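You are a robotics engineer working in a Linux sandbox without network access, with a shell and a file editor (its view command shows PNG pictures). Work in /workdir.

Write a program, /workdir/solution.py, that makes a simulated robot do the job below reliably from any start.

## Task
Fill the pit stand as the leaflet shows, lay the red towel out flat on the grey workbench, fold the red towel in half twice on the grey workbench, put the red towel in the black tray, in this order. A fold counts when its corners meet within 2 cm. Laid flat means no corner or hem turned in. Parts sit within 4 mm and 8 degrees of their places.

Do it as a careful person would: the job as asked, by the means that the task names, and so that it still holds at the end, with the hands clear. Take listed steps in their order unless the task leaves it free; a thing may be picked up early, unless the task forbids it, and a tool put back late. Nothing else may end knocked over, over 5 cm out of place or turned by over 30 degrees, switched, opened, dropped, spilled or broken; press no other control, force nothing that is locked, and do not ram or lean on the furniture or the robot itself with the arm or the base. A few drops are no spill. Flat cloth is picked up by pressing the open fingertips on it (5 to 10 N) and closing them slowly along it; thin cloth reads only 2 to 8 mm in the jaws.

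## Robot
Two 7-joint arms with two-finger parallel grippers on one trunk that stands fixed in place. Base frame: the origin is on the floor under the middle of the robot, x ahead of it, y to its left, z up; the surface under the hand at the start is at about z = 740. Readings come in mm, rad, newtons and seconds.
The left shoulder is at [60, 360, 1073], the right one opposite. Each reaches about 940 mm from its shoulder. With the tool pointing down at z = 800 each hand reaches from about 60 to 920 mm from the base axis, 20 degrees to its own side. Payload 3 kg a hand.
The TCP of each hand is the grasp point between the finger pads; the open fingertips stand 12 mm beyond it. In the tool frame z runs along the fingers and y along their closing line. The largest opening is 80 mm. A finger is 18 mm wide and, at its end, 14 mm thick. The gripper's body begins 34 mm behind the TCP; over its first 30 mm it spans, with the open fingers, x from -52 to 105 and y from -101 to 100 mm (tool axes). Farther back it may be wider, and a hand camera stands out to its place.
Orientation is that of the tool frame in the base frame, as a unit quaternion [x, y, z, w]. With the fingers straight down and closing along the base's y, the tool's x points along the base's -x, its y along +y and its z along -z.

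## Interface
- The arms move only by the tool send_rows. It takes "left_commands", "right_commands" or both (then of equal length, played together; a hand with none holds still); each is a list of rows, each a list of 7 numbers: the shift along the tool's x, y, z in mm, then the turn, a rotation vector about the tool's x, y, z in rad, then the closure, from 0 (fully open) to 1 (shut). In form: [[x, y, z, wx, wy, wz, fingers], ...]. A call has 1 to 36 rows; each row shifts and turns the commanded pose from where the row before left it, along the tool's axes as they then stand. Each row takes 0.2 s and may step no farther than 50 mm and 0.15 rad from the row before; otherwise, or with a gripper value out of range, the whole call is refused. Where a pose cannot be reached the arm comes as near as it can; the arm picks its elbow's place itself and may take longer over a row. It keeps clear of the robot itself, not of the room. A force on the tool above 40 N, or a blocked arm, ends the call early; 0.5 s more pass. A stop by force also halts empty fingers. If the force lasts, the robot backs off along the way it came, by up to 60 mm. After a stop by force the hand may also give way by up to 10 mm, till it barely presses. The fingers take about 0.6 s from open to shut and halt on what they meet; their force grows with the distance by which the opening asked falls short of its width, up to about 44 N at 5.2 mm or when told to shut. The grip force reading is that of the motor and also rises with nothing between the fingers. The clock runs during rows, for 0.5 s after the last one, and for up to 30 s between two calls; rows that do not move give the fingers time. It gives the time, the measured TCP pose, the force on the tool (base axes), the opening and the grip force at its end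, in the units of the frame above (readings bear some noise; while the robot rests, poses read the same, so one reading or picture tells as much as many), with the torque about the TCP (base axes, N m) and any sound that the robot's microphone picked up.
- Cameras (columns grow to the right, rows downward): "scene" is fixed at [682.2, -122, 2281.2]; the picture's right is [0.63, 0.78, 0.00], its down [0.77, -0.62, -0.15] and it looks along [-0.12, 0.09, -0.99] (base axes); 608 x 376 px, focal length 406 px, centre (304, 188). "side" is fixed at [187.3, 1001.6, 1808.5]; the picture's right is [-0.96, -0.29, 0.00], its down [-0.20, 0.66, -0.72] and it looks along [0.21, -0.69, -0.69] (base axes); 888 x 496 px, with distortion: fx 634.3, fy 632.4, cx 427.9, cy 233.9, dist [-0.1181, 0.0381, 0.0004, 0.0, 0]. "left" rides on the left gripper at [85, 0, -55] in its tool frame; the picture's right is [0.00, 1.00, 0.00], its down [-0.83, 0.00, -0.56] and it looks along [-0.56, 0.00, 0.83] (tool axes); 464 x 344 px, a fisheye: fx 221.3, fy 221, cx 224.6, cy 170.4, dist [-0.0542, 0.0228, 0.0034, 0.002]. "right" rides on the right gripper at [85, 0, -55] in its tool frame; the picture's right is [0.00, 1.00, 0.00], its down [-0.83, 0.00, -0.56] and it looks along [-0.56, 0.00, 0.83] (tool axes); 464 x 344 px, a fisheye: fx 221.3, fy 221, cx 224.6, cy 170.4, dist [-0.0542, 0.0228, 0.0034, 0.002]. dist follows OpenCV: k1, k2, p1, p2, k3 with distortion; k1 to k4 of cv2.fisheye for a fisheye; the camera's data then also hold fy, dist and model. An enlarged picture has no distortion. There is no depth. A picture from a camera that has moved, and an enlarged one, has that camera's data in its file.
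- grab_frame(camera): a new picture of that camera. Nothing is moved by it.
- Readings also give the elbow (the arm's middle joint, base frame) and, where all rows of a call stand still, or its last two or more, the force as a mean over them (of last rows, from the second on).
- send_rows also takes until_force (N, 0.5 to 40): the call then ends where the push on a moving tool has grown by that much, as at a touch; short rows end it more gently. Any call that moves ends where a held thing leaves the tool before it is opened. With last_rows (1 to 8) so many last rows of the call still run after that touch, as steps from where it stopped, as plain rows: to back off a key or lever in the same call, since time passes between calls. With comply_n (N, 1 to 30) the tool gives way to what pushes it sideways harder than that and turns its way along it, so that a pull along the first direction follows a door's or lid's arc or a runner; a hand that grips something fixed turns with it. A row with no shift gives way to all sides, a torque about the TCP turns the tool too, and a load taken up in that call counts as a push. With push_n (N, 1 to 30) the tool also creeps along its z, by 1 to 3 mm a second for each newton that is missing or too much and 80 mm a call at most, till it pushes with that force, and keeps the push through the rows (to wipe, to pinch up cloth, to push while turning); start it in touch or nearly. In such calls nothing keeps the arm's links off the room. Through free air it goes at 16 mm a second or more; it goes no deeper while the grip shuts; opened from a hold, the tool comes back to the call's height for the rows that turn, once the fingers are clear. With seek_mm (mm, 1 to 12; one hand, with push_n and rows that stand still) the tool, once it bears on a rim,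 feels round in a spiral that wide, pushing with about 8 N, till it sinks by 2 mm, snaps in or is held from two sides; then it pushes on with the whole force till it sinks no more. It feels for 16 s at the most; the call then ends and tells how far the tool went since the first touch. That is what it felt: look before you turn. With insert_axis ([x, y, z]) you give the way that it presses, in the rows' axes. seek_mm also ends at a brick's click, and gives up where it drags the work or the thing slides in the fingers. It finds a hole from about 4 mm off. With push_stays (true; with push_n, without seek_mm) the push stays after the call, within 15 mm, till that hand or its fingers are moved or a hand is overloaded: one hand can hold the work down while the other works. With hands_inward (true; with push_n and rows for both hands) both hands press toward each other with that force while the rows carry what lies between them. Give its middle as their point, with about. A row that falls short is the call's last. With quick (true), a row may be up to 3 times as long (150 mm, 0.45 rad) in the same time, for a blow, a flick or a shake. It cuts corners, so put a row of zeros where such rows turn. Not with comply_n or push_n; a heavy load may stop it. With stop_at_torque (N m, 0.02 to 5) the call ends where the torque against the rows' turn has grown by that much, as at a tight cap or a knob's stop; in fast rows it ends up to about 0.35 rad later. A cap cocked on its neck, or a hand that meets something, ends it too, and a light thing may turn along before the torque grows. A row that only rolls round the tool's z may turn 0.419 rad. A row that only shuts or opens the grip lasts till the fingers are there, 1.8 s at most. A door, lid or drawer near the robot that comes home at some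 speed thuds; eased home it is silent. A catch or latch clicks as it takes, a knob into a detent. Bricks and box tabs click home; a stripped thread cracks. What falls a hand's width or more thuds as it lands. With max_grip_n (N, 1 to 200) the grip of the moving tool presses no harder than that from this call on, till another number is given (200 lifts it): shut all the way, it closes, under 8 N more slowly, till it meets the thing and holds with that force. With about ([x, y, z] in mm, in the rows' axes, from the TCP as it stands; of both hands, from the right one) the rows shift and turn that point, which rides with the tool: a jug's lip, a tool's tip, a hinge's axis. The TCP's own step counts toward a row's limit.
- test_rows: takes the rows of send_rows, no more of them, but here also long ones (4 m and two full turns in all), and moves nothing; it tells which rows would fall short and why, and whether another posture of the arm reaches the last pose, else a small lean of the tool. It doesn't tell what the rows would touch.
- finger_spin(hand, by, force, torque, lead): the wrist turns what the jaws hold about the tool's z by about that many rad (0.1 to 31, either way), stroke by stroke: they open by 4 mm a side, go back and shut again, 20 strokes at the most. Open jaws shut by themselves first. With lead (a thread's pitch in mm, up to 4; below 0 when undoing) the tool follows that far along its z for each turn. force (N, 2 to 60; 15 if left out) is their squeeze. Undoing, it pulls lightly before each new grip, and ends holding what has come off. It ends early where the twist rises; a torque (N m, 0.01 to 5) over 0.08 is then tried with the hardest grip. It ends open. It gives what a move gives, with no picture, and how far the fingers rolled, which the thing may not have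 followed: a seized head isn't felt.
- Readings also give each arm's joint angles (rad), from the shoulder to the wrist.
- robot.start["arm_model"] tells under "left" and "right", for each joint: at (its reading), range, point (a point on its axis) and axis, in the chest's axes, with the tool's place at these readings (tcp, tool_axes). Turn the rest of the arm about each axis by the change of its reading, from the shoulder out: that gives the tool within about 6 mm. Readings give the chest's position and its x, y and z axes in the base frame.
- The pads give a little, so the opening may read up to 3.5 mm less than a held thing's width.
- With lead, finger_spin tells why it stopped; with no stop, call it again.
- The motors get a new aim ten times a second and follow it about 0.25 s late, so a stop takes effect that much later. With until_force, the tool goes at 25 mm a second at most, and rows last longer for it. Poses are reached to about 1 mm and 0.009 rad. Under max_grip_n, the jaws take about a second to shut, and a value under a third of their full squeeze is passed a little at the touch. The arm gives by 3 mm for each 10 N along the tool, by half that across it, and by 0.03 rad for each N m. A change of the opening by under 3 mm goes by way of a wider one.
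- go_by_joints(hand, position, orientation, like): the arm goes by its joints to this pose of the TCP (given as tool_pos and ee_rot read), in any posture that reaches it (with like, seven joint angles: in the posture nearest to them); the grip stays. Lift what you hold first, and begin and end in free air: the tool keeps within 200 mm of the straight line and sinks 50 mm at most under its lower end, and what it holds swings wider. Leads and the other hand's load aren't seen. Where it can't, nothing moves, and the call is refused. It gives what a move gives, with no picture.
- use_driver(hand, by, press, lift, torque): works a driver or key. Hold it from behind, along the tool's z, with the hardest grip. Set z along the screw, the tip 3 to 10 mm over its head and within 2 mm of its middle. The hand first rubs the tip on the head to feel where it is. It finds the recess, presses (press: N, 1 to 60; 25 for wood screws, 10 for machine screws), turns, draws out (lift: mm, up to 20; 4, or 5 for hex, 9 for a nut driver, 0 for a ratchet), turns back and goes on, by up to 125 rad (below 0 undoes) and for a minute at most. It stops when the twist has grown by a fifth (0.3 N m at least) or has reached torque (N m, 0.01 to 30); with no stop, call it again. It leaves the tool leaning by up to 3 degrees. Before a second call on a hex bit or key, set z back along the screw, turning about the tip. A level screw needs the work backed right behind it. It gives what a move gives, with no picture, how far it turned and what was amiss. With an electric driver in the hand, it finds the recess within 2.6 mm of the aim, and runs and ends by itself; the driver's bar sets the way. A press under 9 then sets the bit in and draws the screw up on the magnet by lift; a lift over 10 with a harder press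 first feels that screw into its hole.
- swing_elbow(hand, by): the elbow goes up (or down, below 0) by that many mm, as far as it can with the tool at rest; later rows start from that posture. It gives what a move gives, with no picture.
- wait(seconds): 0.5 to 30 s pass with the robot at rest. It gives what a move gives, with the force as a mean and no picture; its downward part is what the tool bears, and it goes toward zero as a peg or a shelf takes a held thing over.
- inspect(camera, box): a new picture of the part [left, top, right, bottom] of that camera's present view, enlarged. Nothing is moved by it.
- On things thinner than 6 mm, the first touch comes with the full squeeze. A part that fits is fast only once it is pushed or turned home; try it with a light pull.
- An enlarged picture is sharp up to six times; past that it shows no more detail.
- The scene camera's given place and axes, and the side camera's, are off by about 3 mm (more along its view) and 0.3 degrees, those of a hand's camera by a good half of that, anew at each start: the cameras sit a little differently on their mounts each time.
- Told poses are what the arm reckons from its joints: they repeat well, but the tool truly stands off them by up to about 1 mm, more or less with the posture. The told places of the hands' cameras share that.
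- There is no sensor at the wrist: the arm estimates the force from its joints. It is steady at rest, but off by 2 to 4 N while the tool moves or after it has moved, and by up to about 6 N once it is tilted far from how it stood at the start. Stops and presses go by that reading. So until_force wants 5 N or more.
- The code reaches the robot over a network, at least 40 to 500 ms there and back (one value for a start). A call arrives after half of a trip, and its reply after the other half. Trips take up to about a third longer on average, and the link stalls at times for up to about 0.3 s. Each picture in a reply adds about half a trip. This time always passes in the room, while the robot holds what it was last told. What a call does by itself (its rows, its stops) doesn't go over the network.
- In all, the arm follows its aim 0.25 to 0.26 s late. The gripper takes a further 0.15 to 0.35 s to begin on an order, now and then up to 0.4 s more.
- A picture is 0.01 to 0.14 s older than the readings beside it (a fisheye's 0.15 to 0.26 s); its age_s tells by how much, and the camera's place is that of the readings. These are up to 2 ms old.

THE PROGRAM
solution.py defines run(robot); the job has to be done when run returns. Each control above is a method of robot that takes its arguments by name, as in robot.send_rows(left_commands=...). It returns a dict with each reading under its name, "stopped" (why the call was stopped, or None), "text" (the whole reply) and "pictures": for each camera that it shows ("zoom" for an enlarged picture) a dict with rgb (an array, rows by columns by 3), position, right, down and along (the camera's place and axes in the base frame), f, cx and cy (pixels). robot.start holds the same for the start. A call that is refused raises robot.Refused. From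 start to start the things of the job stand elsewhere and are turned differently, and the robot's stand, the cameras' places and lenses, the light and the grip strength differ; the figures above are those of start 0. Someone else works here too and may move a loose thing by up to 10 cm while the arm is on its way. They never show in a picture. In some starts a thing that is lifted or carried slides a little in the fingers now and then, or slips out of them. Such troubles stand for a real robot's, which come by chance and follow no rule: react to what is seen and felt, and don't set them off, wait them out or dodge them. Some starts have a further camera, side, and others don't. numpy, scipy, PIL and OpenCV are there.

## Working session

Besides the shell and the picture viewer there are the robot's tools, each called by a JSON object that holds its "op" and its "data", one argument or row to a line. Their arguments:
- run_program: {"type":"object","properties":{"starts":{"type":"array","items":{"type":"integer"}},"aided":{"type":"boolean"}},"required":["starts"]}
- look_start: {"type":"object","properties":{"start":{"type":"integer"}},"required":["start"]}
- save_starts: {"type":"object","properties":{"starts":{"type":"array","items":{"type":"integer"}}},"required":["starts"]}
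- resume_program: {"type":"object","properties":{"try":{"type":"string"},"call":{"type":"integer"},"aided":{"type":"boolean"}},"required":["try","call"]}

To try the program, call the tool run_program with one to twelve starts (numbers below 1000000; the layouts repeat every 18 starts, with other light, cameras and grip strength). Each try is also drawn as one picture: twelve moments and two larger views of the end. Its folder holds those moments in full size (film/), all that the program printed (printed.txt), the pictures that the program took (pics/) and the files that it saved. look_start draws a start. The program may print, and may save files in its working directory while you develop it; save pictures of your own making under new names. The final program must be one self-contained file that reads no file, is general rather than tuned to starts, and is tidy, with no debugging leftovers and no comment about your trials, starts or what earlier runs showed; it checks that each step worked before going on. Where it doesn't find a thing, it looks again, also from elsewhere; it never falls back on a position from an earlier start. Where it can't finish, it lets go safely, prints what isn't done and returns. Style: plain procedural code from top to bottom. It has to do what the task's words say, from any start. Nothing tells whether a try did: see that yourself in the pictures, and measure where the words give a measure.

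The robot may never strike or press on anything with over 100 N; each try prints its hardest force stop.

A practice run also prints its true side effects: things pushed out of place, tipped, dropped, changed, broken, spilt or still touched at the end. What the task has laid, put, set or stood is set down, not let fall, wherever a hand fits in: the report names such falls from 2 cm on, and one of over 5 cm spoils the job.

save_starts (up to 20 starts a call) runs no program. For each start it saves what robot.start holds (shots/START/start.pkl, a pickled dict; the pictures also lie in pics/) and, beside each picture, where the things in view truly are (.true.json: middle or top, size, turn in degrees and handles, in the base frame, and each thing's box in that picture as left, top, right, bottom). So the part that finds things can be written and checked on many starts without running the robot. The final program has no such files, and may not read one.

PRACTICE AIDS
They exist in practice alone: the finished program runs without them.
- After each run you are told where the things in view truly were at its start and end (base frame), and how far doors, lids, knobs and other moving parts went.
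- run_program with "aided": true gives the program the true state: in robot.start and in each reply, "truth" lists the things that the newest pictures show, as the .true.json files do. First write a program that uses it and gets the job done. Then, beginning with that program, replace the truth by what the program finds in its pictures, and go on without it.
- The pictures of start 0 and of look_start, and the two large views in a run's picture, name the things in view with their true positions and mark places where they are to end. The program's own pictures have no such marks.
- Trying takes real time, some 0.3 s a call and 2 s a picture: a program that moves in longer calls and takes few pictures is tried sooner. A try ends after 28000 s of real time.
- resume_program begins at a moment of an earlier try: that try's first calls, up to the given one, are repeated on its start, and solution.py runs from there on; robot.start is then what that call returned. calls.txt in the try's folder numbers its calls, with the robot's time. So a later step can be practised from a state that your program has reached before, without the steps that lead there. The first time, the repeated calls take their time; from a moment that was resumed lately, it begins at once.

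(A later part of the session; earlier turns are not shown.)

```bash
cd /workdir && sed -n 1,330p src/e_stand.py
```

```text
# ---------------------------------------------------------------- holding parts

# How far from its foot a part is gripped: from its top end, from its side, and a driver that stands on its head.
END_GRIP = {'tube': 47.0, 'battery': 45.0, 'driver': 80.0}
SIDE_GRIP = {'tube': 14.0, 'battery': 13.0, 'driver': 47.0}
SHAFT_GRIP = 12.0
# Where else a lying part may be gripped, if something lies close beside it.
SPARE_GRIPS = {'tube': (4, 34, 48), 'battery': (4, 36, 54), 'driver': (65, 80, 88, 22, 12, 4)}
# The turn about its axis after which a part looks the same.
SAME_AFTER = {'tube': 15, 'battery': 180, 'driver': 60}
# How freely a part shifts along and turns about the axes of the tool that holds it.
IN_THE_FINGERS = {'tube': np.array([6, 6, 6, .01, .2, .002]), 'battery': np.array([6, 6, 6, .01, .2, .05]),
                  'driver': np.array([6, 6, 6, .03, .2, .01])}
LIFT = 125.0
LOW_LIFT = LIFT / 3
PLAY = 13.0
OVER_PARTS = 240.0


def thickness(part, held):
    """How wide the part is between the fingers, given its pose in the tool frame."""
    shape, height = SHAPES[part['kind']], inverse(held)[2, 3]
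    pieces = [corners for _, corners in shape if corners[:, 2].min() < height + 12] or [shape[0][1]]
    return float(np.ptp(carry(held, np.vstack(pieces))[:, 1]))


def fingers_of(hand):
    finger = np.array([(x * wide, y, z) for x in (-1, 1) for z, wide, thick in ((12, 9.5, 14), (-34, 11, 26))
                       for y in (width_of(hand) / 2, width_of(hand) / 2 + thick)])
    return [carry(pose_of(hand), finger * (1, side, 1)) for side in (-1, 1)]


def hold(hand, part, pose):
    """Keeps that the hand holds the part, which is now in this pose."""
    held = inverse(pose_of(hand)) @ pose
    S['held'][hand], part['let go'], part['not at'] = (part, held), False, []
    set_load(hand, carry(held, [(0, 0, 10), 2 * middle_of(SHAPES[part['kind']]) - 10 * UP]))
    forget(part['name'])


def check_hold(hand):
    part, held = S['held'][hand]
    if not thickness(part, held) - 9 < width_of(hand) < thickness(part, held) + 5:
        raise Trouble(f'the {part["name"]} is not in the {hand} hand')


def grip(hand, part, pose):
    """Shuts the fingers on the part, which is in this pose."""
    hold(hand, part, pose)
    if move({hand: [0.0]}, may_stop=True):
        move({hand: [0.0]})
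    check_hold(hand)


def let_go(hand, by=PLAY):
    move({hand: [width_of(hand) + by]}, may_stop=True)
    S['held'].pop(hand, None)
    set_load(hand)


def find_in_hand(hand, view):
    """The pose of the held part, which may have slid or swung in the fingers, as the hand's camera sees it."""
    part, held = S['held'][hand]
    shape, tool = SHAPES[part['kind']], pose_of(hand)
    slips = [tool @ turn([0, 1, 0], swing) @ held @ shift(0, 0, slid) for swing in range(-32, 33, 8) for slid in (-16, -8, 0, 8)]
    starts = [(tool @ held, 0.8), (tool @ held, 2.5)] + [(p, 1.2) for p in best_matches(view, shape, part['colour'], slips, 0.7)]
    fits = [refine(view, shape, start, IN_THE_FINGERS[part['kind']], spread, tool, fingers_of(hand)) for start, spread in starts]
    pose, share = max(fits, key=lambda fit: fit[1] - 0.005 * apart(part['kind'], fit[0], tool @ held))
    S['score'] = [round(f[1], 2) for f in fits]
    if share < 0.45:
        raise Trouble(f'the {part["name"]} is not seen in the {hand} hand')
    hold(hand, part, pose)
    return pose


def look_at_held(hand):
    check_hold(hand)
    part, held = S['held'][hand]
    solid = solid_of(part['kind'], pose_of(hand) @ held)
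    return find_in_hand(hand, look(hand, np.vstack([solid + 15 * axis for axis in np.vstack([np.eye(3), -np.eye(3)])])))


def carry_low(hand, goals):
    """Brings the held part to the first of the postures to which there is a clear, straight or nearly straight way.

    The postures begin with the lowest, so that a part that slips falls no farther than need be.
    """
    arm, pose = S['arms'][hand], pose_of(hand)
    for (steps_up, goal), aside in itertools.product(enumerate(goals), (0, 60, -60)):
        direct = np.linspace(joints_of(hand), goal, 5)
        poses = tool_poses(hand, direct)
        begin = place_of(raised(pose, np.clip(poses[-1, 2, 3] - pose[2, 3], 0, steps_up * LOW_LIFT)))
        across = unit(np.cross(UP, place_of(poses[-1]) - begin))
        poses[:, :3, 3] = np.linspace(begin, place_of(poses[-1]), 5) + np.outer((0, .8, 1, .8, 0), aside * across)
        postures, good = solve_joints(hand, direct, poses, 6)
        if (good.all() and (postures > arm['low'] - 0.04).all() and (postures < arm['high'] + 0.04).all()
                and joint_way_gap(hand, *postures) > 8):
            go_through(hand, postures)
            return
    rise(hand)
    travel(hand, goals[-1])


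def lower_to_touch(hand, pose, force=6.0):
    """Goes slowly to the pose; tells whether the hand met something on the way."""
    return bool(move({hand: [pose]}, pace=4.0, may_stop=True, until_force=force))


# ---------------------------------------------------------------- picking up and putting down

def end_grips(part):
    """The ways to hold a part from its top end, each with the least cost of seating it so."""
    kind = part['kind']
    spins = {'tube': range(0, 360, 15), 'battery': range(0, 360, 90), 'driver': range(0, 360, 60)}[kind]
    grips = [{'grip': pointing_down([0, 0, END_GRIP[kind]], spin, lean), 'spin': spin, 'lean': lean, 'cost': 0}
             for spin in spins for lean in (0, -12, 12, -24, -34)]
    costs = {}
    for hand in HANDS:
        for seating in ways_to_seat(hand, part, grips, 7.0):
            costs.setdefault((hand, seating['spin'] % SAME_AFTER[kind], seating['lean']), seating['cost'])
    return {hand: [dict(g, cost=costs[key] + abs(g['lean']) / 8) for g in grips
                   for key in [(hand, g['spin'] % SAME_AFTER[kind], g['lean'])] if key in costs] for hand in HANDS}


def side_grips(part, pose, from_foot):
    """The ways to take a lying part from above, with the camera on the side of its top or of its foot."""
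    place = carry(pose, [0, 0, from_foot])
    floor = solid_of(part['kind'], pose)[:, 2].min()
    return [{'grip': inverse(pose) @ pointing_down(at_height(place, max(place[2], floor + 14 + min(abs(lean), 25) / 10)),
                                                   heading(pose[:3, 2]) + end, lean), 'spin': end, 'lean': lean, 'cost': abs(lean) / 5}
            for end in (0, 180) for lean in (22, 12, 0, -12, -25, -40)]


def go_together(a, b):
    """Tells whether two hands can hold one part with these grips."""
    return ball_gap(carry(a, HAND_BALLS[:, :3]), HAND_BALLS[:, 3],
                    carry(b, HAND_BALLS[:, :3]), HAND_BALLS[:, 3]) > HAND_TO_HAND_GAP + 4


def ways_with(hand, part, grips, pose, play=PLAY, ignore=()):
    """The ways to come down on the part in this pose with one of the grips, the best first."""
    ways = []
    widths = [round(thickness(part, inverse(g['grip'])) / 2) * 2 for g in grips]
    for width in set(widths):
        options = [dict(g, poses=[raised(pose @ g['grip'], LIFT), pose @ g['grip']])
                   for g, w in zip(grips, widths) if w == width]
        ways += ways_to_do(hand, options, width + play, (part['name'], *ignore), S['parked'][OTHER[hand]])
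    return sorted(ways, key=lambda w: w['cost'])


def hindrance(hand, tool, point, ignore):
    """A cost for how nearly something stands between the point and the hand's camera."""
    sight = np.linspace(point, place_of(tool @ S['mount'][hand]), 20)[1:]
    return np.clip(20 - min(distance_to(name, sight).min() for name in S['obstacles'] if name not in ignore), 0, 30) / 6


def ways_to_pick(hand, part, pose, grips):
    """Prefers grips that keep off the shirt and let the camera see the part."""
    grips = [dict(g, cost=g['cost'] + hindrance(hand, raised(pose @ g['grip'], LIFT), centre_of(part), [part['name']]))
             for g in grips]
    return (ways_with(hand, part, grips, pose)
            or [dict(w, cost=w['cost'] + 8, snug=True) for w in ways_with(hand, part, grips, pose, 6.0, ['shirt', 'towel'])])


def ways_to_seat(hand, part, grips, play):
    """Prefers grips that let the camera see the hole."""
    rim = raised(seat_of(part), HOLE_DEPTH)
    grips = [dict(g, cost=g['cost'] + hindrance(hand, rim @ g['grip'], place_of(rim), ['stand', part['name']]) ** 2 / 5)
             for g in grips]
    return ways_with(hand, part, grips, seat_of(part), play)


def alike(kind, pose):
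    """The poses in which a resting part looks as it does in this one."""
    middle = shift(carry(pose, middle_of(SHAPES[kind])))
    step = 180 if kind == 'battery' else 3 if abs(pose[2, 2]) > 0.9 else 360
    return [middle @ turn(UP, spin) @ inverse(middle) @ pose for spin in range(0, 360, step)]


def neighbours(part, within):
    loose = [p for p in S['parts'] if p is not part and p['name'] in S['poses'] and not p['seated']]
    return [p for p in loose if length(centre_of(p) - centre_of(part)) < within]


def look_at_part(hand, part):
    """Finds the part and its neighbours anew from close by; tells how far it is from where it was thought to be."""
    before, centre = S['poses'][part['name']], centre_of(part)
    view = look(hand, box_corners(centre, (150, 150, 70)))
    for other in neighbours(part, 70):
        pose = find_part(view, other, centre_of(other), 12)
        if pose is not None:
            note(other['name'], other['kind'], pose)
    pose = find_part(view, part, centre, lenience=0.1)
    if pose is None:
        pose = find_part(chart(hand, (centre[:2] - 220).astype(int), (centre[:2] + 220).astype(int), 1.6), part)
    if pose is None:
        forget(part['name'])
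        part['not at'].append(before)
        raise Trouble(f'the {part["name"]} is no longer where it was')
    pose = min(alike(part['kind'], pose), key=lambda p: angle_between(p, before))
    note(part['name'], part['kind'], pose)
    return apart(part['kind'], pose, before)


def hover_over(hand, part, way_in):
    """Brings the hand over the part; tells whether that still lies as was planned for."""
    park(OTHER[hand])
    rise(hand)
    travel(hand, way_in['joints'][0])
    return look_at_part(hand, part) < 9


def pick(hand, part, way_in):
    """Takes the part up; False, with nothing touched, if it lies otherwise than was planned for."""
    if not hover_over(hand, part, way_in):
        return False
    pose = S['poses'][part['name']]
    tool, width = pose @ way_in['grip'], thickness(part, inverse(way_in['grip']))
    S['opening'][hand] = width + (7.0 if way_in.get('snug') else PLAY)
    move({hand: [raised(tool, LIFT - 20), raised_to(tool, solid_of(part['kind'], pose)[:, 2].max() + 24)]}, pace=20.0)
    lower_to_touch(hand, tool, 8.0)
    if pose_of(hand)[2, 3] > tool[2, 3] + 8:
        raise Trouble(f'the hand met something on its way down to the {part["name"]}')
    grip(hand, part, pose)
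    move({hand: [raised(tool, LOW_LIFT)]}, pace=12.0)
    look_at_held(hand)
    return True


def shared_place():
    """The place on the bench that is most free and well within the reach of both hands."""
    places = np.array([(x, y, BENCH_Z) for x in range(380, 621, 15) for y in range(-150, 181, 15)])
    far = np.max([length((places - shoulder(hand))[:, :2]) for hand in HANDS], 0)
    return places[np.argmax(np.minimum(free_room(places), 110) - 0.25 * np.abs(far - 580))]


def spare_place(away_from):
    """A free place, within the left hand's reach, where a part is in nobody's way."""
    places = np.array([(x, y, BENCH_Z) for x in range(330, 720, 15) for y in range(-150, 620, 15)])
    apart = np.minimum(length((places - away_from)[:, :2]), length(places - shared_place()))
    reach = length((places - shoulder('left'))[:, :2])
    return places[np.argmax(3 * np.minimum(free_room(places), 70) + np.minimum(apart, 220) - 0.2 * np.abs(reach - 500))]


def put_down(hand, place):
    """Sets the held part down: upright if it is held so, else with its foot toward the right arm."""
    park(OTHER[hand])
    rise(hand)
    part, held = S['held'][hand]
    axis = held[:3, 2]
    endwise = abs(axis[2]) > 0.7
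    square = -45 if endwise and part['kind'] == 'driver' else wrap(np.degrees(np.arctan2(-axis[0], -axis[2])), 90)
    options = []
    for camera, lean in itertools.product(range(0, 360, 20), (square, -40, -20, 0)):
        tool = pointing_down(place, camera, lean)
        solid = solid_of(part['kind'], tool @ held)
        tool = shift(place - at_height((solid.min(0) + solid.max(0)) / 2, solid[:, 2].min())) @ tool
        askew = wrap(heading((tool @ held)[:3, 2]) - heading(place - shoulder('right')))
        options.append({'poses': [raised(tool, LIFT), tool], 'cost': abs(lean - square) + (not endwise) * abs(askew) / 60})
    tool = go_to_one_of(hand, options, width_of(hand) + PLAY)['poses'][-1]
    check_hold(hand)
    move({hand: [raised(tool, 25)]}, pace=25.0)
    lower_to_touch(hand, raised(tool, -4))
    pose = pose_of(hand) @ held
    let_go(hand)
    move({hand: [raised(tool, LIFT)]}, pace=25.0)
    rests = [rest for rest, _ in RESTS[part['kind']] if rest[2, 2] > -0.9]
    rest = max(rests, key=lambda rest: abs(rest[2, :3] @ pose[2, :3]))
    along = 0 if rest[2, 2] > 0.9 else 2
    note(part['name'], part['kind'], shift(at_height(place_of(pose), BENCH_Z))
         @ turn(UP, heading(pose[:3, along]) - heading(rest[:3, along])) @ rest)


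def hand_over(giver, grips):
    """Passes the part, held by its side, to the other hand, which takes it by its top end with one of the grips."""
    taker = OTHER[giver]
    part, held = S['held'][giver]
    place, plans = at_height(shared_place(), BENCH_Z + 165), []
    outward = -np.sign(held[0, 2])
    grips = [g for g in grips if go_together(inverse(held), g['grip'])] or grips
    for bearing, lean in itertools.product((0, -20, 20), (45, 58)):
        tool = pointing_down(place, outward * SIDE[giver] * 90 + bearing, outward * lean)
        takes = [dict(g, poses=[tool @ held @ shift(0, 0, 55) @ g['grip']] + 2 * [tool @ held @ g['grip']])
                 for g in grips]
        gives = [{'poses': [tool, tool, tool @ shift(0, 0, -70)], 'cost': 0}]
        plans.append(best_pair({giver: gives, taker: takes}, 45.0))
    if not any(plans):
        raise Trouble(f'there is no way to pass the {part["name"]} from hand to hand')
    plan = min(filter(None, plans), key=lambda p: p['cost'])
    carry_low(giver, 3 * [plan[giver]['joints'][0]])
    travel(taker, plan[taker]['joints'][0])
    tool, pose = pose_of(giver), look_at_held(giver)
    view = look(taker, carry(pose, box_corners(middle_of(SHAPES[part['kind']]), (70, 70, 120))))
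    starts = [pose @ shift(0, 0, slid) for slid in (0, -4, 4, -8, 8)]
    fits = [refine(view, SHAPES[part['kind']], start, IN_THE_FINGERS[part['kind']], 1.2, tool, fingers_of(giver))
            for start in [pose] + best_matches(view, SHAPES[part['kind']], part['colour'], starts, 0.7)]
    log('taker', [round(f[1], 2) for f in fits], err(part, pose, tool), [err(part, f[0], tool) for f in fits])
    pose, _ = max(fits + [(pose, 0.5)], key=lambda fit: fit[1] - 0.005 * apart(part['kind'], fit[0], pose))
    take = pose @ plan[taker]['grip']
    if length(place_of(take - tool)) < 25 or angle_between(take, pose_of(taker)) > 14:
        raise Trouble(f'the {part["name"]} has slid too far in the fingers')
    S['opening'][taker] = thickness(part, inverse(plan[taker]['grip'])) + PLAY + 3
    move({taker: [pose @ shift(0, 0, 50) @ plan[taker]['grip'], S['opening'][taker]]})
    lower_to_touch(taker, take, 8.0)
    if length(place_of(pose_of(taker) - take)) > 4:
        raise Trouble('the hands met')
    grip(taker, part, pose)
    let_go(giver, PLAY + 5)
    move({giver: [tool @ shift(0, 0, -70)]}, pace=25.0)
    check_hold(taker)


def grips_to_move(part, pose):
    """The ways to take a part that is only to be set down elsewhere."""
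    kind = part['kind']
    if abs(pose[2, 2]) < 0.9:
        return [dict(g, cost=g['cost'] + 5 * rank) for rank, from_foot in enumerate([SIDE_GRIP[kind], *SPARE_GRIPS[kind]])
                for g in side_grips(part, pose, from_foot)]
    upper_end = shift(0, 0, END_GRIP[kind]) if pose[2, 2] > 0 else raised(ON_HEAD, SHAFT_GRIP)
    return [{'grip': upper_end @ pointing_down([0, 0, 0], spin, lean), 'cost': abs(lean) / 8}
            for spin in range(0, 360, 30 if kind == 'tube' else 90) for lean in (0, -15, 15, -30, -42)]


def ways_to_move(part, pose):
    """Each hand's best way to take the part out of this pose, with its cost."""
    return [(w['cost'], hand, w) for hand in HANDS for w in ways_to_pick(hand, part, pose, grips_to_move(part, pose))[:1]]


def pushes(part):
    """The ways to push a lying part along or across its axis; best where a hand then gets at it, worst where it rolls."""
```

```bash
cd /workdir && sed -n 331,640p src/e_stand.py
```

```text
    pose, middle, options = S['poses'][part['name']], centre_of(part), []
    solid, ignore = solid_of(part['kind'], pose) - middle, [part['name']] + ['board'] * int(floor_at(middle) > BENCH_Z)
    for bearing, far in itertools.product(range(0, 360, 90), (60, 35)):
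        course = shift(middle) @ turn(UP, heading(pose[:3, 2]) + bearing)
        onward, (half, wide, _) = course[:3, 0], (solid @ course[:3, :3]).max(0)
        ahead = [(half + x, side * max(wide - 12, 0), 0) for x in np.linspace(15, far + 5, 6) for side in (-1, 0, 1)]
        room = free_room(carry(course, ahead), ignore).min()
        if room < 3:
            continue
        cost = (gap_cost(room) / 2 - 20 * bool(ways_to_move(part, shift(far * onward) @ pose))
                - far / 12 * (1 + onward @ unit(shared_place() - middle)) + 40 * (part['kind'] == 'tube' and bearing % 180 > 0))
        begin = middle - (half + 20) * onward
        begin[2] = max(floor_at(begin), floor_at(middle)) + 16
        for side, lean in itertools.product((-90, 90), (0, -20, 20, -40)):
            tool = pointing_down(begin, heading(pose[:3, 2]) + side, lean)
            options.append({'poses': [raised(tool, LIFT), tool], 'by': (far + 8) * onward, 'cost': cost + abs(lean) / 10})
    return options


def push_clear(part):
    """Pushes a lying part with the shut fingers toward where there is more room; False if no hand can."""
    middle, options = centre_of(part), pushes(part) if abs(S['poses'][part['name']][2, 2]) < 0.9 else []
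    plans = [(w['cost'], hand, w) for hand in HANDS if options
             for w in ways_to_do(hand, options, 0.0, [part['name'], 'shirt', 'towel'], S['parked'][OTHER[hand]])[:1]]
    if not plans:
        return False
    _, hand, way_in = min(plans, key=lambda plan: plan[0])
    log('push', hand, way_in['by'])
    if hover_over(hand, part, way_in):
        begin = shift(centre_of(part) - middle) @ way_in['poses'][1]
        move({hand: [0.0, raised(begin, 40)]}, pace=20.0)
        if not lower_to_touch(hand, begin, 8.0):
            lower_to_touch(hand, shift(way_in['by']) @ begin, 8.0)
            note(part['name'], part['kind'], shift(0.9 * place_of(pose_of(hand) - begin)) @ S['poses'][part['name']])
        move({hand: [shift(LIFT * UP - 10 * unit(way_in['by'])) @ pose_of(hand), 40.0]}, pace=20.0)
    return True


def make_room_for(part):
    """Moves the part to where both hands get at it, or else moves the loose part that stands nearest to it."""
    others = neighbours(part, 130)
    others.sort(key=lambda p: length(centre_of(p) - centre_of(part)) - 5 * centre_of(p)[2])
    for moved in [part] + others[:2]:
        plans = ways_to_move(moved, S['poses'][moved['name']])
        if plans:
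            _, hand, way_in = min(plans, key=lambda plan: plan[0])
            S['plan'] = [(round(c, 1), a, None, moved['name'], w.get('lean'), w.get('snug')) for c, a, w in plans]
            if pick(hand, moved, way_in):
                put_down(hand, shared_place() if moved is part else spare_place(centre_of(part)))
            return
    if not push_clear(part):
        hand = bring_camera_over(centre_of(part), OVER_PARTS)
        if hand:
            look_at_part(hand, part)
        raise Trouble(f'no hand can get at the {part["name"]}')


def take_by_its_top(part):
    """Gets the part into a hand so that it can be seated; tells which hand, or None after a step toward that."""
    pose, grips = S['poses'][part['name']], end_grips(part)
    plans = []
    for hand, dislike in (('left', 0), ('right', 3)):
        if pose[2, 2] > 0.9:
            plans += [(w['cost'] + dislike, hand, w, hand, pose) for w in ways_to_pick(hand, part, pose, grips[hand])[:1]]
            continue
        for lying in alike(part['kind'], pose):
            gives = [(give, [g['cost'] for g in grips[hand] if go_together(give['grip'], g['grip'])])
                     for give in side_grips(part, lying, SIDE_GRIP[part['kind']])]
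            gives = [dict(give, cost=give['cost'] + min(takes) + dislike) for give, takes in gives if takes]
            plans += [(w['cost'], OTHER[hand], w, hand, lying) for w in ways_to_pick(OTHER[hand], part, lying, gives)[:1]]
    if not plans or pose[2, 2] < -0.9:
        make_room_for(part)
        return None
    _, picker, way_in, seater, pose = min(plans, key=lambda plan: plan[0])
    S['plan'] = [(round(c, 1), a, b, w.get('spin'), w.get('lean'), w.get('snug')) for c, a, w, b, _ in plans]
    note(part['name'], part['kind'], pose)
    if not pick(picker, part, way_in):
        return None
    if seater != picker:
        hand_over(picker, grips[seater])
    return seater


# ---------------------------------------------------------------- seating parts

def held_screens(hand):
    if hand not in S['held']:
        return fingers_of(hand)
    part, held = S['held'][hand]
    return fingers_of(hand) + [carry(pose_of(hand) @ held, corners) for _, corners in SHAPES[part['kind']]]


def fit_stand(hand, view, pose, reach=0):
    """The pose of the stand near this one, and the share of its edges that the view shows there."""
    def fit(shape, start, slack, spread):
        seated = [solid_of(p['kind'], seat_of(p, start)) for p in S['parts'] if p['seated']]
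        return refine(view, shape, start, slack, spread, screens=held_screens(hand) + seated)

    def best(fits):
        return max(fits, key=lambda entry: entry[1] - 0.005 * apart('stand', entry[0], pose))

    rough = pose
    if reach:
        maps = features(view, 'blue', place_of(pose), 1.4)
        _, slid = max((slide_to_match(maps, stand_shape(), pose @ turn(UP, spin), reach) for spin in (-3, -1.5, 0, 1.5, 3)),
                      key=lambda entry: entry[0])
        rough, _ = best(fit(stand_shape(), start, ON_THE_LEVEL, 2.5) for start in (pose, slid))
    mostly_holes = stand_shape() + 2 * stand_shape()[1:]
    return best(fit(mostly_holes, rough @ shift(x, y, 0), np.array([3, 3, .5, 0, 0, .02]), 1.0)
                for x, y in itertools.product((0, -2.2, 2.2), repeat=2))


def look_at_stand(hand):
    """Finds the stand anew from the hand; tells how far it is from where it was thought to be."""
    before = S['poses']['stand']
    view = look(hand, box_corners(place_of(before), (240, 240, 20)))
    pose, share = fit_stand(hand, view, before, 20)
    if share < 0.72:
        found = find_large(chart(hand, (before[:2, 3] - 250).astype(int), (before[:2, 3] + 250).astype(int), 1.2), 'stand')
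        if found is not None:
            found = min(found, found @ turn(UP, 180), key=lambda p: angle_between(p, before))
            view = look(hand, box_corners(place_of(found), (240, 240, 20)))
            pose, share = max((pose, share), fit_stand(hand, view, found, 20), key=lambda fit: fit[1])
    if share < 0.5:
        raise Trouble('the stand is not seen')
    note('stand', 'stand', raised_to(pose, BENCH_Z))
    return apart('stand', pose, before)


def line_up(hand, gap):
    """Brings the foot of the held part over its hole, by pictures that show both; gives the tool's seated pose."""
    part, stand = S['held'][hand][0], S['poses']['stand']
    for attempt in range(6):
        check_hold(hand)
        tool, rim = pose_of(hand), raised(seat_of(part), HOLE_DEPTH)
        view = look(hand, np.vstack([solid_of(part['kind'], tool @ S['held'][hand][1]), carry(rim, ring(52, 0))]))
        pose = find_in_hand(hand, view)
        stand, share = fit_stand(hand, view, stand)
        if share < 0.35:
            raise Trouble('the stand is not seen under the part')
        seat = seat_of(part, stand)
        spin = heading(pose[:3, 0]) - heading(seat[:3, 0])
        seat = seat @ turn(UP, spin - (0 if part['kind'] == 'tube' else wrap(spin, SAME_AFTER[part['kind']])))
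        over = raised(seat, HOLE_DEPTH + gap)
        off = place_of(over - pose)
        log('line_up', off.round(2).tolist(), 'ang %.1f' % angle_between(over, pose), 'share %.2f' % share, S['score'], 'stand', place_of(stand), 'held', place_of(S['held'][hand][1]), S['held'][hand][1][:3,2]*57.3, err(part, pose, tool))
        if length(off[:2]) < 0.8 + 0.2 * attempt and abs(off[2]) < 6 and angle_between(over, pose) < 1 + 0.3 * attempt:
            return shift(off * (1, 1, 0)) @ raised(tool, seat[2, 3] - pose[2, 3])
        tool = over @ inverse(pose) @ tool
        move({hand: [raised(tool, 8), tool]}, pace=10.0)
    raise Trouble(f'the {part["name"]} does not stay over its hole')


def note_seated(part):
    part['seated'] = part['let go'] = True
    note(part['name'], part['kind'], seat_of(part))


def seen_seated(hand, part):
    """Tells whether the hand's camera sees the part upright and home in its hole."""
    seat = seat_of(part)
    view = look(hand, np.vstack([solid_of(part['kind'], raised(seat, 10)), carry(seat, ring(60, HOLE_DEPTH))]))
    shown = [(paint, np.maximum(corners, (-99, -99, HOLE_DEPTH))) for paint, corners in SHAPES[part['kind']]]
    score, _ = slide_to_match(features(view, part['colour'], place_of(seat), 1.1), shown, seat, 7)
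    log('sits %.2f' % score, part['name'])
    return score > (0.25 if part['colour'] == 'silver' else 0.4)


def check_seated(hand, part):
    """Looks whether the part sits, if need be also from right above; if that is not seen, it has to be sought anew."""
    if seen_seated(hand, part):
        return
    seat = seat_of(part)
    for farther_out in (10, 50):
        place = place_of(seat) + farther_out * unit(place_of(seat - S['poses']['stand']))
        if bring_camera_over(place, OVER_PARTS, [hand]) and seen_seated(hand, part):
            return
    part['seated'], part['not at'] = False, [seat]
    forget(part['name'])


def insert(hand):
    """Sets the held part down in its hole and lets go of it."""
    park(OTHER[hand])
    part = S['held'][hand][0]
    for _ in range(4):
        held = S['held'][hand][1]
        grips = [{'grip': turn(UP, spin) @ inverse(held), 'cost': 0} for spin in range(0, 360, SAME_AFTER[part['kind']])]
        ways = ways_to_seat(hand, part, grips, 3.0)
        if not ways:
            raise Trouble(f'the {part["name"]} cannot be seated as it is held')
        carry_low(hand, ways[0]['joints'][2::-1])
        look_at_held(hand)
        if look_at_stand(hand) < 12 and angle_between(held, S['held'][hand][1]) < 6:
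            break
    else:
        raise Trouble('the stand does not keep still')
    seated = seat_of(part) @ ways[0]['grip'] @ held @ inverse(S['held'][hand][1])
    move({hand: [raised_to(seated, pose_of(hand)[2, 3]), raised(seated, HOLE_DEPTH + 8)]}, pace=20.0)
    for attempt in range(4):
        seated = line_up(hand, 4.0)
        move({hand: [raised(seated, HOLE_DEPTH + 2), raised(seated, -4)]}, pace=3.0, may_stop=True, until_force=6.0)
        log('inserted', pose_of(hand)[2, 3] - seated[2, 3], force_on(hand), width_of(hand))
        if pose_of(hand)[2, 3] > seated[2, 3] + 4:
            move({hand: 4 * [0.0]}, may_stop=True, push_n=8.0, seek_mm=3.0 + attempt / 2,
                 insert_axis=(-pose_of(hand)[2, :3]).tolist())
        if pose_of(hand)[2, 3] < seated[2, 3] + 4:
            break
        move({hand: [raised_to(pose_of(hand), seated[2, 3] + HOLE_DEPTH + 6)]}, pace=8.0)
    else:
        raise Trouble(f'the {part["name"]} does not go into its hole')
    let_go(hand, 8.0)
    note_seated(part)
    move({hand: [raised(pose_of(hand), 30), raised(pose_of(hand), LIFT)]}, pace=20.0, may_stop=True)
    check_seated(hand, part)


def free_hands():
    """Draws both hands back and sets down what they still hold."""
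    for hand in HANDS:
        if hand in S['held'] and width_of(hand) < 6:
            let_go(hand, 30.0)
    if length(place_of(pose_of('left') - pose_of('right'))) < 120:
        empty = 'left' if 'right' in S['held'] else 'right'
        let_go(empty)
        move({empty: [pose_of(empty) @ shift(0, 0, -70)]}, may_stop=True)
    for hand in HANDS:
        rise(hand)
    for hand in list(S['held']):
        put_down(hand, shared_place())


def persist(step, recover, *arguments, steps=30):
    """Repeats a step till it tells that it is done; after a trouble it first recovers."""
    S['troubles'], last = 0, None
    for _ in range(steps):
        try:
            if last:
                recover()
            last = None
            if step(*arguments):
                return
        except Trouble as trouble:
            log('TROUBLE', trouble)
            S['troubles'], last = S['troubles'] + 1, trouble
            if S['troubles'] > 7:
                break
    raise last or Trouble('it did not work in many tries')


def seat_part(part):
    """One step toward getting the part into its hole; tells whether it is there."""
    log('PART', part['name'])
    if part['name'] not in S['poses']:
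        survey()
        if part['name'] not in S['poses'] and part['let go']:
            note_seated(part)
            return True
    if part['name'] not in S['poses']:
        part['not at'] = []
        raise Trouble(f'the {part["name"]} is not seen')
    hand = take_by_its_top(part)
    if hand:
        insert(hand)
    return part['seated']


def look_down_on_stand():
    """Finds the stand from close by, and by that how far off the camera is that first saw it."""
    require('bench', 'leaflet', 'stand')
    park('right')
    over = at_height(place_of(S['poses']['stand']), HOVER_Z - 20)
    go_to_one_of('left', [{'poses': [pointing_down(over, camera, lean)], 'cost': abs(lean + 15) / 10}
                          for camera in range(0, 360, 45) for lean in (0, -15, -30)])
    before = place_of(S['poses']['stand'])
    calibrate('left')
    look_at_stand('left')
    correct_drift(S['seen by'].pop('stand', 'left'), place_of(S['poses']['stand']) - before)
    return True


def fill_stand():
    """Seats the parts in the leaflet's order, looks them over, and then sees to those that do not sit."""
    persist(look_down_on_stand, free_hands)
    for part in S['parts']:
        with contextlib.suppress(Trouble):
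            free_hands()
            persist(seat_part, free_hands, part)
    free_hands()
    persist(look_down_on_stand, free_hands)
    for part in S['parts']:
        if part['seated']:
            check_seated('left', part)
    for part in S['parts']:
        if not part['seated']:
            persist(seat_part, free_hands, part)
```

```bash
cd /workdir && tmp/lg 041_start172 700 900 | cut -c1-230; awk '$2>760 && $2<880' runs/041_start172/joints.txt | cut -c1-200
```

```text
113 701.1 #468 corner left [0 1 0] misfit 0.022
114 701.1 #469 corner right [0 0 0] misfit 0.032
114 706.7 #470 pinched [('left', (-90, 8), (758.4), 6.9), ('right', (90, 22), (758.0), 10.4)]
114 706.7 #470 TOWEL pinched 0.48 top 768.0 [[614, 108, 743], [622, 100, 753], [357, 57, 759], [354, 52, 760]] [ 6. 11. 262. 266. 268. 272.]
115 711.1 #473 corner left [-4 3 0] misfit 0.034
116 711.1 #474 corner right [8 0 0] misfit 0.025
116 711.1 #474 TOWEL mid 0.28 top 817.0 [[613, 109, 743], [621, 100, 753], [544, 98, 807], [543, 92, 810]] [ 6. 12. 70. 72. 77. 78.]
117 713.3 #476 TOWEL goal_left 0.26 top 789.0 [[628, 118, 743], [637, 111, 754], [601, 112, 779], [600, 107, 781]] [ 5. 11. 28. 30. 36. 37.]
118 713.3 #477 TOWEL goal_right 0.26 top 789.0 [[628, 118, 743], [637, 111, 754], [601, 112, 779], [600, 107, 781]] [ 5. 11. 28. 30. 36. 37.]
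118 713.3 #477 TOWEL end 0.26 top 789.0 [[628, 118, 743], [637, 111, 754], [601, 112, 779], [600, 107, 781]] [ 5. 11. 28. 30. 36. 37.]
118 718.3 #479 STEP
119 729.1 #493 TOWEL seen 0.27 top 776.0 [[628, 119, 743], [638, 112, 751], [622, 119, 751], [620, 118, 762]] [ 2. 6. 8. 12. 17. 19.]
119 729.1 #493 size [149.3 163.6] short 10
119 729.1 #493 tray share scene 0.8225322834095847 [-0. -0. 0.]
119 729.1 #493 folded size [-148.8 3.6] short 10
119 729.1 #493 folded size [0.3 3.6] short 10
120 740.1 #498 TOWEL top_3 0.27 top 776.0 [[628, 119, 743], [638, 112, 751], [622, 119, 751], [620, 118, 762]] [ 2. 6. 8. 12. 17. 19.]
120 740.1 #498 pile [[0, -15], [-7, -4], [-13, 0], [-14, 0], [0, -21], [0, -11], [0, -11], [0, -19], [0, -11]]
121 745.0 #501 TOWEL top_2 0.27 top 776.0 [[628, 119, 743], [638, 112, 751], [622, 119, 751], [620, 118, 762]] [ 2. 6. 8. 12. 17. 19.]
121 745.0 #501 pile [[0, -3], [-1, -1], [-3, 0], [0, -14], [0, 0]]
121 745.0 #501 GAPS [25.1 14.7] folds 2 tray False attempt 1
121 745.0 #501 drag ['right'] [-263.1 -84.9 10. ]
122 757.2 #507 corner right [-3 -3 0] misfit 0.027
123 758.9 #509 corner right [ -1 -17 0] misfit 0.019
123 764.7 #510 pinched [('right', (90, 0), (764.9), 4.3)]
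123 779.2 #514 STEP
124 784.1 #524 TOWEL seen 0.52 top 774.0 [[397, -70, 743], [662, -153, 746], [515, -178, 766], [354, 36, 743]] [114. 149. 160. 268. 278. 361.]
124 784.1 #524 size [387.8 166.1] short 49
124 784.1 #524 tray share scene 0.8215097012269937 [-0. 0. 0.]
124 784.1 #524 pairs [((4.1), ([353, 36]), ([ 662, -148])), ((4.6), ([353, 36]), ([ 349, -134])), ((5.5), ([353, 36]), ([636, -45]))]
124 784.1 #524 spread 1
125 798.6 #530 corner left [-1 -2 0] misfit 0.011
126 798.6 #531 corner right [ 0 -2 0] misfit 0.004
127 800.5 #533 corner left [ 2 -1 0] misfit 0.014
128 800.5 #534 corner right [-2 0 0] misfit 0.009
128 806.1 #535 pinched [('left', (90, 0), (754.9), 6.2), ('right', (-90, 0), (754.8), 10.4)]
128 817.7 #538 pinched widths 6.2 4.8
128 821.7 #540 STEP
133 856.2 #578 TROUBLE the towel is not seen
133 856.2 #578 STEP
138 882.9 #611 TROUBLE the towel is not seen
138 882.9 #611 STEP
510 764.7 send [-1.2, -0.53, 0.0, 2.75, 0.0, 0.92, -0.0] [190, 690, 1013] 79.7 1 [0.68, 0.88, 0.02, 1.56, -0.01, 0.7, 1.06] [594, 87, 765] 4.3 7
511 772.5 send [-1.2, -0.53, 0.0, 2.75, 0.0, 0.92, 0.0] [190, 690, 1013] 79.7 3 [0.56, 0.07, 0.06, 2.4, -0.01, 0.67, 0.98] [461, -70, 924] 4.2 3
512 774.9 send [-1.2, -0.53, 0.0, 2.75, 0.0, 0.92, 0.0] [190, 690, 1013] 79.7 2 [0.83, 0.41, 0.08, 2.51, -0.14, 0.22, 1.39] [331, 2, 765] 4.1 1
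513 777.0 send [-1.2, -0.53, 0.0, 2.75, 0.0, 0.92, 0.0] [190, 690, 1013] 79.7 1 [0.83, 0.41, 0.08, 2.51, -0.14, 0.22, 1.39] [331, 2, 765] 24.1 2
514 779.2 send [-1.2, -0.53, 0.0, 2.75, 0.0, 0.92, 0.0] [190, 690, 1013] 79.7 2 [0.8, 0.22, 0.14, 2.49, -0.07, 0.45, 1.34] [339, 22, 844] 24.1 1
515 780.5 send [-1.2, -0.53, 0.0, 2.75, 0.0, 0.92, 0.0] [190, 690, 1013] 79.7 2 [0.78, -0.04, 0.16, 2.46, 0.01, 0.72, 1.29] [338, 22, 950] 24.1 2
516 784.1 go_b [-1.2, -0.53, 0.0, 2.75, 0.0, 0.92, 0.0] [190, 690, 1013] 79.7 1 [0.18, -1.16, 1.16, 2.71, 1.04, 1.35, -0.79] [130, -15, 982] 24.1 2
525 789.1 go_b [-1.2, -0.53, 0.0, 2.75, 0.0, 0.92, 0.0] [190, 690, 1013] 79.7 2 [0.25, -0.33, 0.59, 2.32, 0.58, 1.03, -0.39] [333, 46, 1102] 24.1 1
526 791.2 go_b [-1.2, -0.53, 0.0, 2.75, 0.0, 0.92, 0.0] [190, 690, 1013] 79.7 1 [0.33, 0.5, 0.02, 1.94, 0.1, 0.7, 0.02] [644, -139, 866] 24.1 2
527 793.7 go_b [-0.18, -0.21, 0.01, 2.66, 0.08, 0.7, -0.1] [467, 423, 951] 79.7 2 [0.33, 0.5, 0.02, 1.94, 0.1, 0.7, 0.02] [643, -139, 867] 24.1 2
528 796.0 go_b [0.76, 0.11, 0.1, 2.55, 0.15, 0.49, -0.21] [351, 14, 867] 79.7 0 [0.33, 0.5, 0.02, 1.94, 0.1, 0.7, 0.02] [643, -139, 866] 24.1 1
529 798.6 send [0.76, 0.11, 0.1, 2.55, 0.15, 0.49, -0.21] [351, 14, 867] 43.5 1 [0.33, 0.5, 0.02, 1.94, 0.1, 0.7, 0.02] [643, -139, 866] 44.1 1
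532 800.5 send [0.79, 0.4, 0.08, 2.51, 0.2, 0.23, -0.27] [350, 14, 767] 43.5 2 [0.32, 0.7, 0.04, 1.9, 0.12, 0.53, -0.02] [644, -141, 767] 44.1 1
535 806.1 send [0.79, 0.45, 0.09, 2.5, 0.2, 0.21, -0.27] [349, 12, 755] 6.2 7 [0.32, 0.73, 0.04, 1.89, 0.12, 0.52, -0.02] [644, -139, 755] 10.4 6
536 810.7 send [0.62, 0.34, -0.2, 1.69, -0.2, 0.81, -0.87] [714, 78, 1084] 6.2 3 [0.57, 0.35, -0.31, 1.71, 0.07, 0.72, 1.69] [748, -154, 1082] 4.8 2
537 812.3 send [0.6, 0.31, -0.21, 1.73, -0.2, 0.78, -0.9] [712, 98, 1087] 6.2 1 [0.55, 0.34, -0.31, 1.72, 0.08, 0.72, 1.66] [752, -177, 1087] 4.8 2
538 817.7 send [0.8, 0.4, 0.01, 2.58, -0.0, 0.16, -0.62] [356, 48, 759] 6.2 2 [0.5, 0.32, -0.04, 2.78, 0.31, 0.04, 1.57] [395, -227, 759] 4.8 2
539 819.5 send [0.8, 0.4, 0.0, 2.58, -0.01, 0.16, -0.61] [356, 48, 759] 26.3 1 [0.5, 0.32, -0.04, 2.78, 0.31, 0.04, 1.57] [395, -227, 759] 24.9 2
540 821.7 send [0.83, 0.12, 0.02, 2.67, -0.01, 0.35, -0.57] [334, 46, 838] 26.3 2 [0.7, -0.05, -0.32, 2.91, -0.06, 0.28, 1.86] [374, -230, 839] 24.9 2
541 822.9 send [0.82, -0.2, 0.04, 2.64, 0.01, 0.69, -0.58] [334, 45, 950] 26.3 1 [0.7, -0.05, -0.32, 2.91, -0.06, 0.28, 1.86] [374, -230, 839] 24.9 1
542 823.9 send [0.82, -0.19, 0.04, 2.64, 0.01, 0.69, -0.58] [334, 45, 950] 26.3 1 [0.68, -0.34, -0.34, 2.9, -0.2, 0.56, 1.96] [373, -230, 909] 24.9 1
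543 826.4 go_b [-0.18, -0.36, 0.0, 2.7, 0.0, 0.8, -0.29] [442, 426, 984] 26.3 2 [0.68, -0.34, -0.34, 2.9, -0.2, 0.56, 1.96] [373, -230, 909] 24.9 2
544 828.8 go_b [-1.2, -0.53, 0.01, 2.76, 0.01, 0.91, -0.0] [190, 690, 1012] 26.3 1 [0.68, -0.34, -0.34, 2.9, -0.2, 0.56, 1.96] [373, -230, 909] 24.9 1
545 832.0 go_b [-1.2, -0.53, 0.01, 2.76, 0.0, 0.92, -0.0] [190, 690, 1013] 26.3 1 [0.13, -0.75, 0.4, 2.8, 0.41, 0.96, 0.59] [350, -178, 1043] 24.9 2
546 834.7 go_b [-1.2, -0.53, 0.01, 2.76, 0.0, 0.92, -0.0] [190, 690, 1013] 26.3 2 [0.18, -1.15, 1.16, 2.71, 1.03, 1.35, -0.79] [130, -15, 983] 24.9 2
561 839.9 go_b [-1.2, -0.53, 0.01, 2.76, 0.0, 0.92, -0.0] [190, 690, 1013] 26.3 1 [0.06, -0.65, 0.0, 2.78, 0.0, 1.01, 0.0] [390, -340, 1033] 24.9 2
562 842.0 go_b [-0.37, -0.51, -0.01, 2.64, -0.19, 0.78, -0.96] [444, 530, 1072] 26.3 2 [0.06, -0.65, 0.0, 2.78, 0.0, 1.01, 0.0] [390, -340, 1033] 24.9 2
563 844.2 go_b [0.49, -0.48, -0.06, 2.53, -0.4, 0.65, -1.92] [501, 180, 1143] 26.3 4 [0.06, -0.65, 0.0, 2.78, 0.0, 1.01, 0.0] [390, -340, 1033] 24.9 1
568 847.1 go_b [-0.08, -0.62, -0.02, 2.66, 0.07, 0.58, -2.77] [500, 401, 1143] 26.3 3 [0.06, -0.65, 0.0, 2.78, 0.0, 1.01, 0.0] [390, -340, 1033] 24.9 2
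573 852.4 go_b [-1.21, -0.53, 0.02, 2.75, 0.01, 0.92, -0.01] [191, 690, 1013] 26.3 2 [0.06, -0.65, 0.0, 2.78, 0.0, 1.01, 0.0] [391, -340, 1033] 24.9 2
574 856.2 go_b [-1.21, -0.53, 0.02, 2.75, 0.01, 0.92, -0.01] [191, 690, 1013] 26.3 3 [0.05, -0.55, 0.3, 2.58, -0.03, 0.6, -2.25] [500, -210, 1144] 24.9 3
579 860.0 go_b [-1.21, -0.53, 0.02, 2.75, 0.01, 0.92, -0.01] [191, 690, 1013] 26.3 1 [0.18, -1.16, 1.16, 2.71, 1.03, 1.35, -0.78] [130, -15, 983] 24.9 0
594 865.3 go_b [-1.21, -0.53, 0.02, 2.75, 0.01, 0.92, -0.01] [191, 690, 1013] 26.3 1 [0.06, -0.65, 0.0, 2.78, 0.0, 1.01, -0.0] [390, -340, 1033] 24.9 2
595 868.1 go_b [-0.35, -0.51, -0.03, 2.64, -0.2, 0.79, -1.49] [444, 530, 1073] 26.3 2 [0.06, -0.65, 0.0, 2.79, 0.0, 1.01, -0.0] [390, -340, 1033] 24.9 1
596 870.9 go_b [0.5, -0.49, -0.07, 2.53, -0.41, 0.65, -2.96] [500, 180, 1142] 26.3 5 [0.06, -0.65, 0.0, 2.79, 0.0, 1.01, -0.0] [390, -340, 1033] 24.9 1
601 873.6 go_b [-0.08, -0.62, -0.02, 2.66, 0.07, 0.58, -2.77] [500, 400, 1143] 26.3 3 [0.06, -0.65, 0.0, 2.79, 0.0, 1.01, -0.0] [390, -340, 1033] 24.9 1
606 879.0 go_b [-1.22, -0.53, 0.02, 2.75, 0.02, 0.92, -0.01] [190, 689, 1013] 26.3 1 [0.06, -0.65, 0.0, 2.79, 0.0, 1.01, -0.0] [390, -340, 1033] 24.9 0
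```

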